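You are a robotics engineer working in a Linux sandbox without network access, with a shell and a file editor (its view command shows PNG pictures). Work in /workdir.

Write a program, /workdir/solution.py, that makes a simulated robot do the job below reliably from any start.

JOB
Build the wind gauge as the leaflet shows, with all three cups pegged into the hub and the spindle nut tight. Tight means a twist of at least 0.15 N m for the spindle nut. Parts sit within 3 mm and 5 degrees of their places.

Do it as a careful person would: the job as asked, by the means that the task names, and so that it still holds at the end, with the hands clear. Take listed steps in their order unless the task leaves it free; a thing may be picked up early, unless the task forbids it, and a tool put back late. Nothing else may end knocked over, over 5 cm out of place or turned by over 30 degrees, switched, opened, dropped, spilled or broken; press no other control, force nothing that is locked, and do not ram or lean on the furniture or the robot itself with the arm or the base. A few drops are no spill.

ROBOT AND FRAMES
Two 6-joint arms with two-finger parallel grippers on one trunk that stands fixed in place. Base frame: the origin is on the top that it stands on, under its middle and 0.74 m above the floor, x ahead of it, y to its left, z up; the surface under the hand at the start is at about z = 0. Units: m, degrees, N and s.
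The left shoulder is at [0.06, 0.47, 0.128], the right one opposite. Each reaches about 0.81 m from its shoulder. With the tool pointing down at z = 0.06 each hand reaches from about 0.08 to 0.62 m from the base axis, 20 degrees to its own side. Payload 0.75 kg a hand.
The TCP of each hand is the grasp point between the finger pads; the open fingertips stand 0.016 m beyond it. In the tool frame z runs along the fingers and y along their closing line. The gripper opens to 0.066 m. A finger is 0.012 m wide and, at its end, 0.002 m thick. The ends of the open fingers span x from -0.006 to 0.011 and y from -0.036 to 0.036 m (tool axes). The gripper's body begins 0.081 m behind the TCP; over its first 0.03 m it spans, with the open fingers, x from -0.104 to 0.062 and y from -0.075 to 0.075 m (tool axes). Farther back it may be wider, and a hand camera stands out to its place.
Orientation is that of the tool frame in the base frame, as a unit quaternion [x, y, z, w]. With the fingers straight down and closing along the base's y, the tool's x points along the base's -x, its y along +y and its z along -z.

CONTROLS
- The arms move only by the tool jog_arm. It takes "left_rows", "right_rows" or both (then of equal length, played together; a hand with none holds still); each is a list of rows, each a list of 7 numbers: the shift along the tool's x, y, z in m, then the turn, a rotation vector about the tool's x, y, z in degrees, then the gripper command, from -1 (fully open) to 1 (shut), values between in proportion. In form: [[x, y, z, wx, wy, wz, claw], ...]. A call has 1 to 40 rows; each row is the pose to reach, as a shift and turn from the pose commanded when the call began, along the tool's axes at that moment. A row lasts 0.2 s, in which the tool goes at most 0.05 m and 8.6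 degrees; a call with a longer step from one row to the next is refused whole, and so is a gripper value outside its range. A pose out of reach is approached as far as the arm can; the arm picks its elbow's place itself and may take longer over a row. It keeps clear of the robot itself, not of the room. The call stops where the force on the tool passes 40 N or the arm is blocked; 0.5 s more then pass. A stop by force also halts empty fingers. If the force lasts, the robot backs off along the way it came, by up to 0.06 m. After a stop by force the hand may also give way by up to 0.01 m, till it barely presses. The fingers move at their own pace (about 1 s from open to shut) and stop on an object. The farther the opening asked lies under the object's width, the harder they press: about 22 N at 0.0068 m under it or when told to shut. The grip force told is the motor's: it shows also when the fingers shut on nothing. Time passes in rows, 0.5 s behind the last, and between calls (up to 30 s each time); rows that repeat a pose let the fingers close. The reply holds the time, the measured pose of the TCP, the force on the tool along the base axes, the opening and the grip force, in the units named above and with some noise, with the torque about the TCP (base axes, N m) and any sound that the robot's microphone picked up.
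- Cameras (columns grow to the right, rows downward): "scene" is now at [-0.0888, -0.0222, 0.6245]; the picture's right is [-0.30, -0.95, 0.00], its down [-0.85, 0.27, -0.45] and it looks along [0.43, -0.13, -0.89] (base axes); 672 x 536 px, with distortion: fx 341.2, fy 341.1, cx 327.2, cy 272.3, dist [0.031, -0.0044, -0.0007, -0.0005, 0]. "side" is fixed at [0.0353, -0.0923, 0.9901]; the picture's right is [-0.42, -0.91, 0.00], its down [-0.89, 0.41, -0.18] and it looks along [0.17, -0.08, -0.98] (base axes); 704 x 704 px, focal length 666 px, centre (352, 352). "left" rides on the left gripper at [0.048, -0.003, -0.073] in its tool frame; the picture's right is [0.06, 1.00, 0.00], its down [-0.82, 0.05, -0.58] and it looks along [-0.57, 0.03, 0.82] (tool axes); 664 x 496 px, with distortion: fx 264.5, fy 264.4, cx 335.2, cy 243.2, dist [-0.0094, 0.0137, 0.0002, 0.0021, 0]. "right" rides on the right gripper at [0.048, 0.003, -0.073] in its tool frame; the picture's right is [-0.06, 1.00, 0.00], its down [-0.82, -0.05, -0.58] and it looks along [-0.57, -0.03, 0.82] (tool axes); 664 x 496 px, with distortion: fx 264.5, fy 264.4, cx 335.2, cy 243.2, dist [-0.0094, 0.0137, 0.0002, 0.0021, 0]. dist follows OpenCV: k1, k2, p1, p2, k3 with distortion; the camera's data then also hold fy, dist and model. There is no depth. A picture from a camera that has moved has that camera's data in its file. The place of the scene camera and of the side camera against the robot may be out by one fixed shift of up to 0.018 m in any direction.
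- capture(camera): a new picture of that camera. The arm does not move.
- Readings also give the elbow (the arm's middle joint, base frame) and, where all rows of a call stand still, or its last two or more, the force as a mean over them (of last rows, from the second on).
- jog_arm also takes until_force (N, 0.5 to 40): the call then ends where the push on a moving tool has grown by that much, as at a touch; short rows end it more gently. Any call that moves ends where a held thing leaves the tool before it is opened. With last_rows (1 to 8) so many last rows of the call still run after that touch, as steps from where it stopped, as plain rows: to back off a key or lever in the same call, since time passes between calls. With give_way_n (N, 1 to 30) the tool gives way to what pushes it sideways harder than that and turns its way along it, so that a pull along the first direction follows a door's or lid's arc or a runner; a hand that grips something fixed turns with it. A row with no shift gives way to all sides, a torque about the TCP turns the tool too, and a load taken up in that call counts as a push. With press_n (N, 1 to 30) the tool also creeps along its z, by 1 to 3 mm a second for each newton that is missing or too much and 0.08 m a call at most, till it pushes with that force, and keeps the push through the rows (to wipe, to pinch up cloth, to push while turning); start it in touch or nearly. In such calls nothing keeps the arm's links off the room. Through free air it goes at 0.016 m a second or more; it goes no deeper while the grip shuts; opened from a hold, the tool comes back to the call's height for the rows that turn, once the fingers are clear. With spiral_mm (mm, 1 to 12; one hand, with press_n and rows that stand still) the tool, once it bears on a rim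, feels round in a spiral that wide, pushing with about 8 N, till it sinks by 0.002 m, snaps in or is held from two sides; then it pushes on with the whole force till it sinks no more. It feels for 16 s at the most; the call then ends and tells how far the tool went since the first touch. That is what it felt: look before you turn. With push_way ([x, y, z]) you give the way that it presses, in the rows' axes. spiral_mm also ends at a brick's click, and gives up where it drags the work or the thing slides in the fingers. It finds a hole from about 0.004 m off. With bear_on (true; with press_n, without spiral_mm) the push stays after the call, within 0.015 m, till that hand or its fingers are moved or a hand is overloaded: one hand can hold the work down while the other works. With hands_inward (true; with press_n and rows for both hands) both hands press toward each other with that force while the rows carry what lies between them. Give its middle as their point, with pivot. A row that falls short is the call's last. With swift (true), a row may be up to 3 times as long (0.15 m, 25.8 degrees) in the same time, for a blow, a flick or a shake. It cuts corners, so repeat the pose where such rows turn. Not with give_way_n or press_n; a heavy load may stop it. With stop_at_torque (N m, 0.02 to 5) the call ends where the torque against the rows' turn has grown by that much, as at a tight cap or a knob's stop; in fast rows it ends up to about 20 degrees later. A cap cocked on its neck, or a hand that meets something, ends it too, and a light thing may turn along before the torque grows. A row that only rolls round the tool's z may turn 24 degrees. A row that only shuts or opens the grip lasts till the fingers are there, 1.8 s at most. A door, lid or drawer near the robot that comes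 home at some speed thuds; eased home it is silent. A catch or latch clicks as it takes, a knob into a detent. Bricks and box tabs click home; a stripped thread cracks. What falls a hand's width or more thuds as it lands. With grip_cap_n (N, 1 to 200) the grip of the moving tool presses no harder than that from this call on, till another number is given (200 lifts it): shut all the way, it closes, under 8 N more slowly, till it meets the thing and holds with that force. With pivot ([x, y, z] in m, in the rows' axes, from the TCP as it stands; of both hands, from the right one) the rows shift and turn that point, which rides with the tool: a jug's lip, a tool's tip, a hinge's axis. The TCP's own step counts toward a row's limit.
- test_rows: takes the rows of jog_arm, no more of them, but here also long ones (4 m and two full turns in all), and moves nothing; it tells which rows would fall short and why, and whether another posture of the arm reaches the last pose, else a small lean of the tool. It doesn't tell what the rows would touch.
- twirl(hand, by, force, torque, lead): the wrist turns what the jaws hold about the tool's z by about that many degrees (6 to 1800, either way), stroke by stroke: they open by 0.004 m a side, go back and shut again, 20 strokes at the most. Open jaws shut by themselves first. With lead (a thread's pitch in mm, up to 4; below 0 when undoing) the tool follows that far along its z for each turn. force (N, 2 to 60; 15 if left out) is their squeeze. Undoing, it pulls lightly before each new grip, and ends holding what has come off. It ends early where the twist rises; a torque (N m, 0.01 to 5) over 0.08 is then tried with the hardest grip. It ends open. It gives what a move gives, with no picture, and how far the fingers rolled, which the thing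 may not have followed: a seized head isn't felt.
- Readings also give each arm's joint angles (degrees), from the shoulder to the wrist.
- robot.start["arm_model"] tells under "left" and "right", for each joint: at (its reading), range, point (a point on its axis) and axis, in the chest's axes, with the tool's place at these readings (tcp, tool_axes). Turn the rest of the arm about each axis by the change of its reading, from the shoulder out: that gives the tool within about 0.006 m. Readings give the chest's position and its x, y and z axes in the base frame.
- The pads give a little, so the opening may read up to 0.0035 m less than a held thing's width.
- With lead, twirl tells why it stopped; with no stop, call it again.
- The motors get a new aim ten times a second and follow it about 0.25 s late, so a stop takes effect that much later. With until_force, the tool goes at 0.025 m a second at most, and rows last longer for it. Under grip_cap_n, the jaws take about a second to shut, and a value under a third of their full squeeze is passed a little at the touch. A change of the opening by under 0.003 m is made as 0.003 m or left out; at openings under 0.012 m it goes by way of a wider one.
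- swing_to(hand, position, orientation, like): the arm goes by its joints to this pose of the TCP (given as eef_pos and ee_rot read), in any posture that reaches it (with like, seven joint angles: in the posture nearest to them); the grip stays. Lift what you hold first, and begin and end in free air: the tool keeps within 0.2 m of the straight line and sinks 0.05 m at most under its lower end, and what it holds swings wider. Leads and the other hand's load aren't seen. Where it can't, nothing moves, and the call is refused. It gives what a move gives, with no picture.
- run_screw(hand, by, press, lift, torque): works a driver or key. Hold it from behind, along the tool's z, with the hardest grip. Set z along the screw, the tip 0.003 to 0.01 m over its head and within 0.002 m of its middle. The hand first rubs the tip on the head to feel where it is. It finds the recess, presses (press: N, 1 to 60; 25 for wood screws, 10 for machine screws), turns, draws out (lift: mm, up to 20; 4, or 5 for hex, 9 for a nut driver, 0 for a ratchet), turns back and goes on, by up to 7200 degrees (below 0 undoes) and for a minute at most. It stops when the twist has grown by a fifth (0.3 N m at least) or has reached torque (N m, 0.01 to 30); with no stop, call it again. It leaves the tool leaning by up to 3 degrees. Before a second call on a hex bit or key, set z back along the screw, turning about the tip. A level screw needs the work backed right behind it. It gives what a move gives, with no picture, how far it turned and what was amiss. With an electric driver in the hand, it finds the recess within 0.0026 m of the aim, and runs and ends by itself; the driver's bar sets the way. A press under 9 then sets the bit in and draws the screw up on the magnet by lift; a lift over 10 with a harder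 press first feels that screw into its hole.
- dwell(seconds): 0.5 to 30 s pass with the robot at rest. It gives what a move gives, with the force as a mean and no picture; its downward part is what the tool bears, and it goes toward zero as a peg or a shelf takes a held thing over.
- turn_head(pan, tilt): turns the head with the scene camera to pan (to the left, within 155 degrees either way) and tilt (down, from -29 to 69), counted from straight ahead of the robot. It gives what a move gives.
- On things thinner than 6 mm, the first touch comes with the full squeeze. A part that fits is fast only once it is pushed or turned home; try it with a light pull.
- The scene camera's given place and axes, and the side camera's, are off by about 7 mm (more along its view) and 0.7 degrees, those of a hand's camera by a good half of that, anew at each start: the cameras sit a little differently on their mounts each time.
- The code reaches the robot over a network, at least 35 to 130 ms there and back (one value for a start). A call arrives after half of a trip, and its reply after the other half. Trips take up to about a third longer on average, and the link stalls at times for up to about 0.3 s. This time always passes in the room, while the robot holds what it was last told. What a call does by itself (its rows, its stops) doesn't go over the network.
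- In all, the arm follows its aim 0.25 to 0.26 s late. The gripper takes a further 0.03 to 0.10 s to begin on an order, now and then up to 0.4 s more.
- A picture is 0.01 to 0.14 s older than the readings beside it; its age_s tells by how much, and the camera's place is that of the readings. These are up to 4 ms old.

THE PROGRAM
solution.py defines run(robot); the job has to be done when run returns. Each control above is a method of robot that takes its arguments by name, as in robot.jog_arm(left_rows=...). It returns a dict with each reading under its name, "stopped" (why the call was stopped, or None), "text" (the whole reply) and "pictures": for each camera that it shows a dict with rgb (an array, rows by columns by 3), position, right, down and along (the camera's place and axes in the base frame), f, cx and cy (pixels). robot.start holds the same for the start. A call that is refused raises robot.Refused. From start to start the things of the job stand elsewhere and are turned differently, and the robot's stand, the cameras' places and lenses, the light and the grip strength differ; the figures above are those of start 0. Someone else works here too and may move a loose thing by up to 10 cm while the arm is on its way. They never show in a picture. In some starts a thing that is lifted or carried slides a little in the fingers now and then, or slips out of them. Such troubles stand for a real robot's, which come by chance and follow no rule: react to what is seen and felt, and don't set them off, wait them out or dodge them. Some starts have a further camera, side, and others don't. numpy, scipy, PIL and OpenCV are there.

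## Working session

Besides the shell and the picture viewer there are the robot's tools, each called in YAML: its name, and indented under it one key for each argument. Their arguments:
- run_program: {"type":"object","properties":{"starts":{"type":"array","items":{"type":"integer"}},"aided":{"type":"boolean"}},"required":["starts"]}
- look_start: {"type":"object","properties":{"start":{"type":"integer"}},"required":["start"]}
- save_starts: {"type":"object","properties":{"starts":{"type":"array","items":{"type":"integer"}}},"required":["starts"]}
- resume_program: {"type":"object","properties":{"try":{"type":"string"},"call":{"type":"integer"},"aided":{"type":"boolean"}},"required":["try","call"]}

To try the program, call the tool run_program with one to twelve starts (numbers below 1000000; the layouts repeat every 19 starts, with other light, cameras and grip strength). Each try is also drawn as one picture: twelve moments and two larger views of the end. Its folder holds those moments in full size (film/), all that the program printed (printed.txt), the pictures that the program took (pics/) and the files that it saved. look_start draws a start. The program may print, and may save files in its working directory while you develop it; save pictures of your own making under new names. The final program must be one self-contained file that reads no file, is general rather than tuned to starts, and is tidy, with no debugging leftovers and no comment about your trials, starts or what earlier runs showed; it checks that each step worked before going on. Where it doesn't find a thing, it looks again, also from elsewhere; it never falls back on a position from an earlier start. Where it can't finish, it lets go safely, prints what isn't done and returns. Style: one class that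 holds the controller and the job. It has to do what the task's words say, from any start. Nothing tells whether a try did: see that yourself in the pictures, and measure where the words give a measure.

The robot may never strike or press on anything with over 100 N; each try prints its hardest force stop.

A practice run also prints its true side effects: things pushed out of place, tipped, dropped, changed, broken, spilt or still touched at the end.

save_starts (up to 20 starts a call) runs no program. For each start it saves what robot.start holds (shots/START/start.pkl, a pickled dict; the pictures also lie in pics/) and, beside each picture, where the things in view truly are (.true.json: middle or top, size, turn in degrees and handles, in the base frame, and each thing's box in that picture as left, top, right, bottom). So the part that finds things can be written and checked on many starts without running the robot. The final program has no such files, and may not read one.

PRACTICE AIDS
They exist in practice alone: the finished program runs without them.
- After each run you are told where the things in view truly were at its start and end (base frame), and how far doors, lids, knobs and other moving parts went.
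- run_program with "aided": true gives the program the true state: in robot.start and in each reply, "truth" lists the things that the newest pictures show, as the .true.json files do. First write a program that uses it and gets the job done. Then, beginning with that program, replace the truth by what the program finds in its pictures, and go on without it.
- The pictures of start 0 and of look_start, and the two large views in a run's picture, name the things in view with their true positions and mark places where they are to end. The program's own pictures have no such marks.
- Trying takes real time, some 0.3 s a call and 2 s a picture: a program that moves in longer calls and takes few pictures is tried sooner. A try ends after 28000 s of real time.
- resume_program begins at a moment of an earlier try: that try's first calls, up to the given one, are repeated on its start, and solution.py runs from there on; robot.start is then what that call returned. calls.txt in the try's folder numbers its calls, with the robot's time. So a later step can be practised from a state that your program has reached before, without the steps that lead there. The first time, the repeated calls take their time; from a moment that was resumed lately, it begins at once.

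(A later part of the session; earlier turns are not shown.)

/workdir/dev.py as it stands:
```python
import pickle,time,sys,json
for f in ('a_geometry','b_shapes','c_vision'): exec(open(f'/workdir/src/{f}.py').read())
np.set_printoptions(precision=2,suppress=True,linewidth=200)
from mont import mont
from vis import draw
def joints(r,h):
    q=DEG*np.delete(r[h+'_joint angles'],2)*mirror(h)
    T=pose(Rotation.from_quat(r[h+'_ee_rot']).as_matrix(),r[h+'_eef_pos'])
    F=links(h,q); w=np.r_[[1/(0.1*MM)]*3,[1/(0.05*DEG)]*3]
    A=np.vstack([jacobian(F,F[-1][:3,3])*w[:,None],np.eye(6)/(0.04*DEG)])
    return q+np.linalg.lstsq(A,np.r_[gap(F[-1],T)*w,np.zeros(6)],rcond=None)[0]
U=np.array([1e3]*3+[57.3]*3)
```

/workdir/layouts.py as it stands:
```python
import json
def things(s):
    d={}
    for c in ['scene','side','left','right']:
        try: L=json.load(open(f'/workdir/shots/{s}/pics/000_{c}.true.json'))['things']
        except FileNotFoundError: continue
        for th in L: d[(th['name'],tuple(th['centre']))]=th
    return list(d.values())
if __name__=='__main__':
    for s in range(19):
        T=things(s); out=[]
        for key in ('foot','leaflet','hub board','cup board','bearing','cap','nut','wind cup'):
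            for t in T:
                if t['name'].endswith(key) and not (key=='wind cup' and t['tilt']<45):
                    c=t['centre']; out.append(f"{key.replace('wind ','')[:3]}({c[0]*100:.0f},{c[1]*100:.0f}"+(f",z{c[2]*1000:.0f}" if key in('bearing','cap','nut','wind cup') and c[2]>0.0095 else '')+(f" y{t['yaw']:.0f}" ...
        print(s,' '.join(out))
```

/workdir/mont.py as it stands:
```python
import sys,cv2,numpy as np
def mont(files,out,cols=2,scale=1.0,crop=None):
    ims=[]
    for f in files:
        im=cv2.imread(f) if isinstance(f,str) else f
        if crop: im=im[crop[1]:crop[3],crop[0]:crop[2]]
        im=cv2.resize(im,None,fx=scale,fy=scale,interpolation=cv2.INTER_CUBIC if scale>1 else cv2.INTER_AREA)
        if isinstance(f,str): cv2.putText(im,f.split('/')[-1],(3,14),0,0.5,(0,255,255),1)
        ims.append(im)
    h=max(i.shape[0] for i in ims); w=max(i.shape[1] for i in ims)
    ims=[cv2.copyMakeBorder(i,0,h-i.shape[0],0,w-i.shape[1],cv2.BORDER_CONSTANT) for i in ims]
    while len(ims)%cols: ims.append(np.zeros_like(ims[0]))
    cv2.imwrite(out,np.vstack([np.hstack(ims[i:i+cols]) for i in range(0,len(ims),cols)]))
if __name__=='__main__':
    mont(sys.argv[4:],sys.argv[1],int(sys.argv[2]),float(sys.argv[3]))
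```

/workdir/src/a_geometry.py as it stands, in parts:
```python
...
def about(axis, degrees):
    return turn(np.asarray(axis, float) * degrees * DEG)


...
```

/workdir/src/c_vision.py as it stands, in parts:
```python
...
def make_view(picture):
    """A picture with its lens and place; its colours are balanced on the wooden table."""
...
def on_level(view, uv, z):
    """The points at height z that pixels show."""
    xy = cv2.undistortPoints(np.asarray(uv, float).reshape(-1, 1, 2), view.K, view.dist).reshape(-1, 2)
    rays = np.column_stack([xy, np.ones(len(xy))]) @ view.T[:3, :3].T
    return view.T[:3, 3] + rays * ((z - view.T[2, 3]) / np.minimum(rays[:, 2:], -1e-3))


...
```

View /workdir/v/a.jpg

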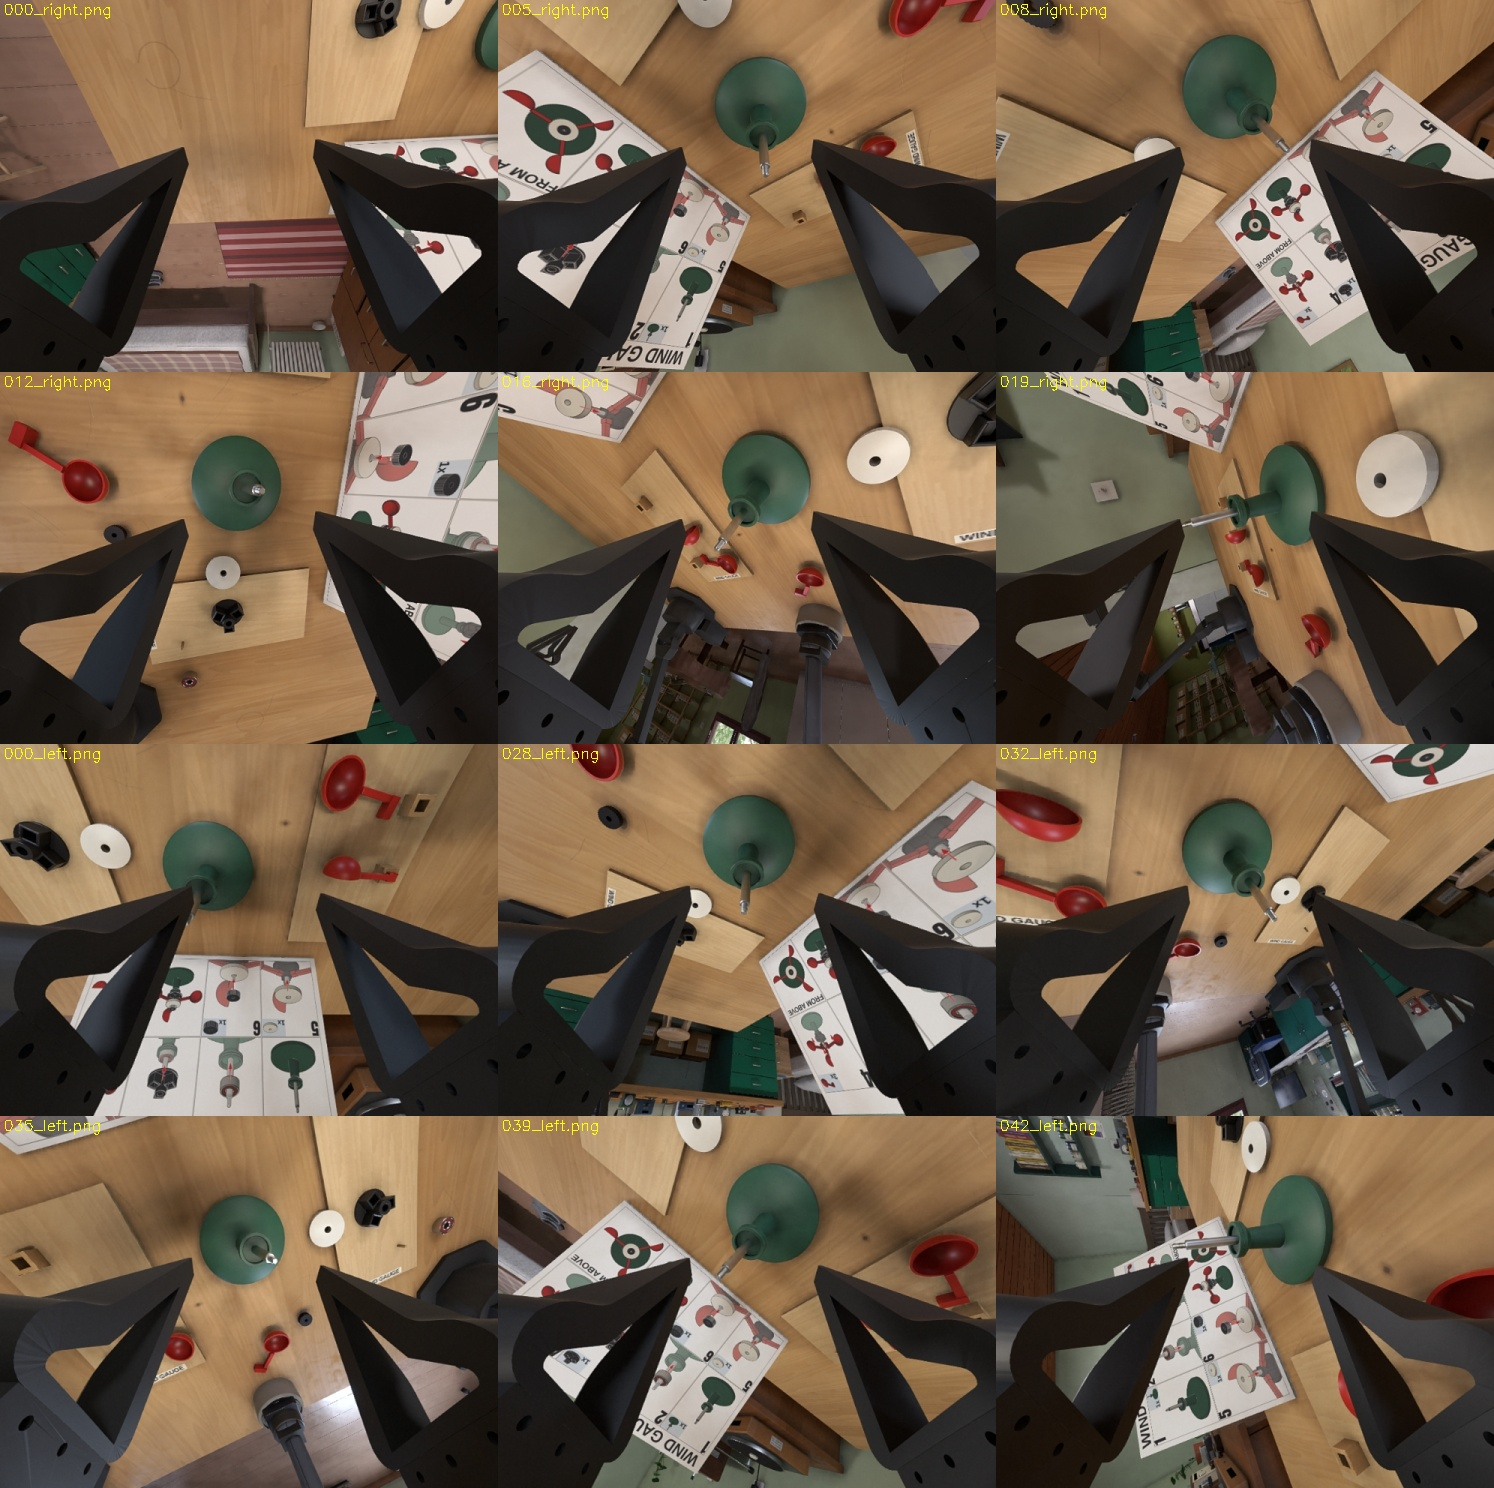

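```bash
cd /workdir; python3 - <<'EOF'
from layouts import things
import numpy as np
for s in range(19):
    T=things(s); g=lambda n:[t for t in T if t['name'].endswith(n)]
    h=g('rotor hub'); b=g('hub board')[0]; c=[t for t in g('wind cup') if t['tilt']<45]; cb=g('cup board')[0]
    def rel(a,b):
        y=np.radians(a['yaw']); d=np.subtract(b['centre'],a['centre'])[:2]*1000
        return round(d@[np.cos(y),np.sin(y)]),round(d@[-np.sin(y),np.cos(y)]),b['yaw']-a['yaw']
    print(s,rel(h[0],b) if h else None,rel(c[0],cb) if c else None,end=' | ')
EOF
python3 - <<'EOF'
import cv2,numpy as np
a=cv2.imread('/workdir/runs/007_start0/pics/035_left.png'); b=cv2.imread('/workdir/runs/007_start0/pics/012_right.png'); c=cv2.imread('/workdir/runs/007_start0/pics/000_left.png')
z=lambda im,x,y:cv2.resize(im[y:y+160,x:x+160],None,fx=3,fy=3,interpolation=cv2.INTER_CUBIC)
cv2.imwrite('/workdir/v/a.jpg',np.hstack([z(a,440,60),z(b,200,260),z(c,450,20)]))
EOF
```

```text
0 (10, 5, 0.0) (-6, -2, 0.0) | 1 (10, 5, 0.0) (-6, -2, 0.0) | 2 (10, 5, 0.0) (-6, -2, 0.0) | 3 (10, 5, 0.0) (-6, -2, 0.0) | 4 (10, 5, 0.0) (-6, -2, 0.0) | 5 (10, 5, 0.0) (-6, -2, 0.0) | 6 (10, 5, 0.0) (-6, -2, 0.0) | 7 (11, 4, 0.0) (-6, -2, 0.0) | 8 (10, 5, 0.0) (-6, -2, 0.0) | 9 (10, 5, 0.0) (-6, -2, 0.0) | 10 (10, 5, 0.0) (-6, -2, 0.0) | 11 (10, 5, 0.0) (-6, -2, 0.0) | 12 (10, 5, 0.0) (-6, -2, 0.0) | 13 (10, 5, 0.0) (-6, -1, 0.0) | 14 (10, 6, 0.0) (-6, -2, 1.0) | 15 (10, 5, 0.0) (-6, -2, 0.0) | 16 (10, 5, 0.0) (-6, -2, 1.0) | 17 (9, 6, 0.0) (-6, -2, 0.0) | 18 (10, 5, 0.0) (-6, -3, 0.0) | 
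```

View /workdir/v/a.jpg

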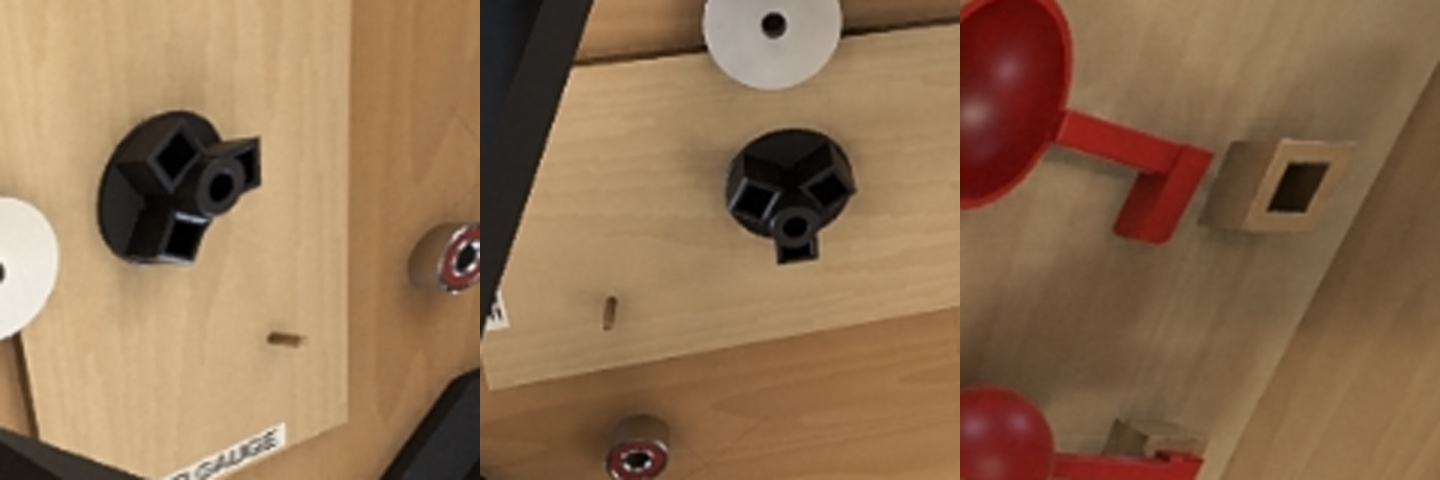

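```bash
cd /workdir; cat > t12.py <<'EOF'
from dev import *
def load(p):
    j=json.load(open(p+'.json')); j['rgb']=cv2.imread(p+'.png')[...,::-1]; return j
j=json.load(open('runs/007_start0/pics/035_left.json')); print({k:v for k,v in j.items()})
for name,pin,hub in (('035_left',(530,173.3),(495,121.7)),('012_right',(200+132/3,260+298/3),(200+308/3,260+182/3))):
    j=load('runs/007_start0/pics/'+name)
    try: v=make_view(j)
    except KeyError as e: print(e); break
    P=on_level(v,[pin,hub],0.008); print((P[0]-P[1])@about(Z,-89)*1e3)
EOF
python3 t12.py
```

```text
{'position': [0.3815, -0.0109, 0.3104], 'right': [-0.3325, -0.9138, 0.2331], 'down': [-0.8522, 0.3971, 0.3408], 'along': [-0.404, -0.0854, -0.9108], 'f': 264.5, 'cx': 335.2, 'cy': 243.2, 'fy': 264.4, 'dist': [-0.0094, 0.0137, 0.0002, 0.0021, 0], 'model': 'radial', 'age_s': 0.044}
[ 45.42 -85.67   0.  ]
[ 47.82 -81.14   0.  ]
```

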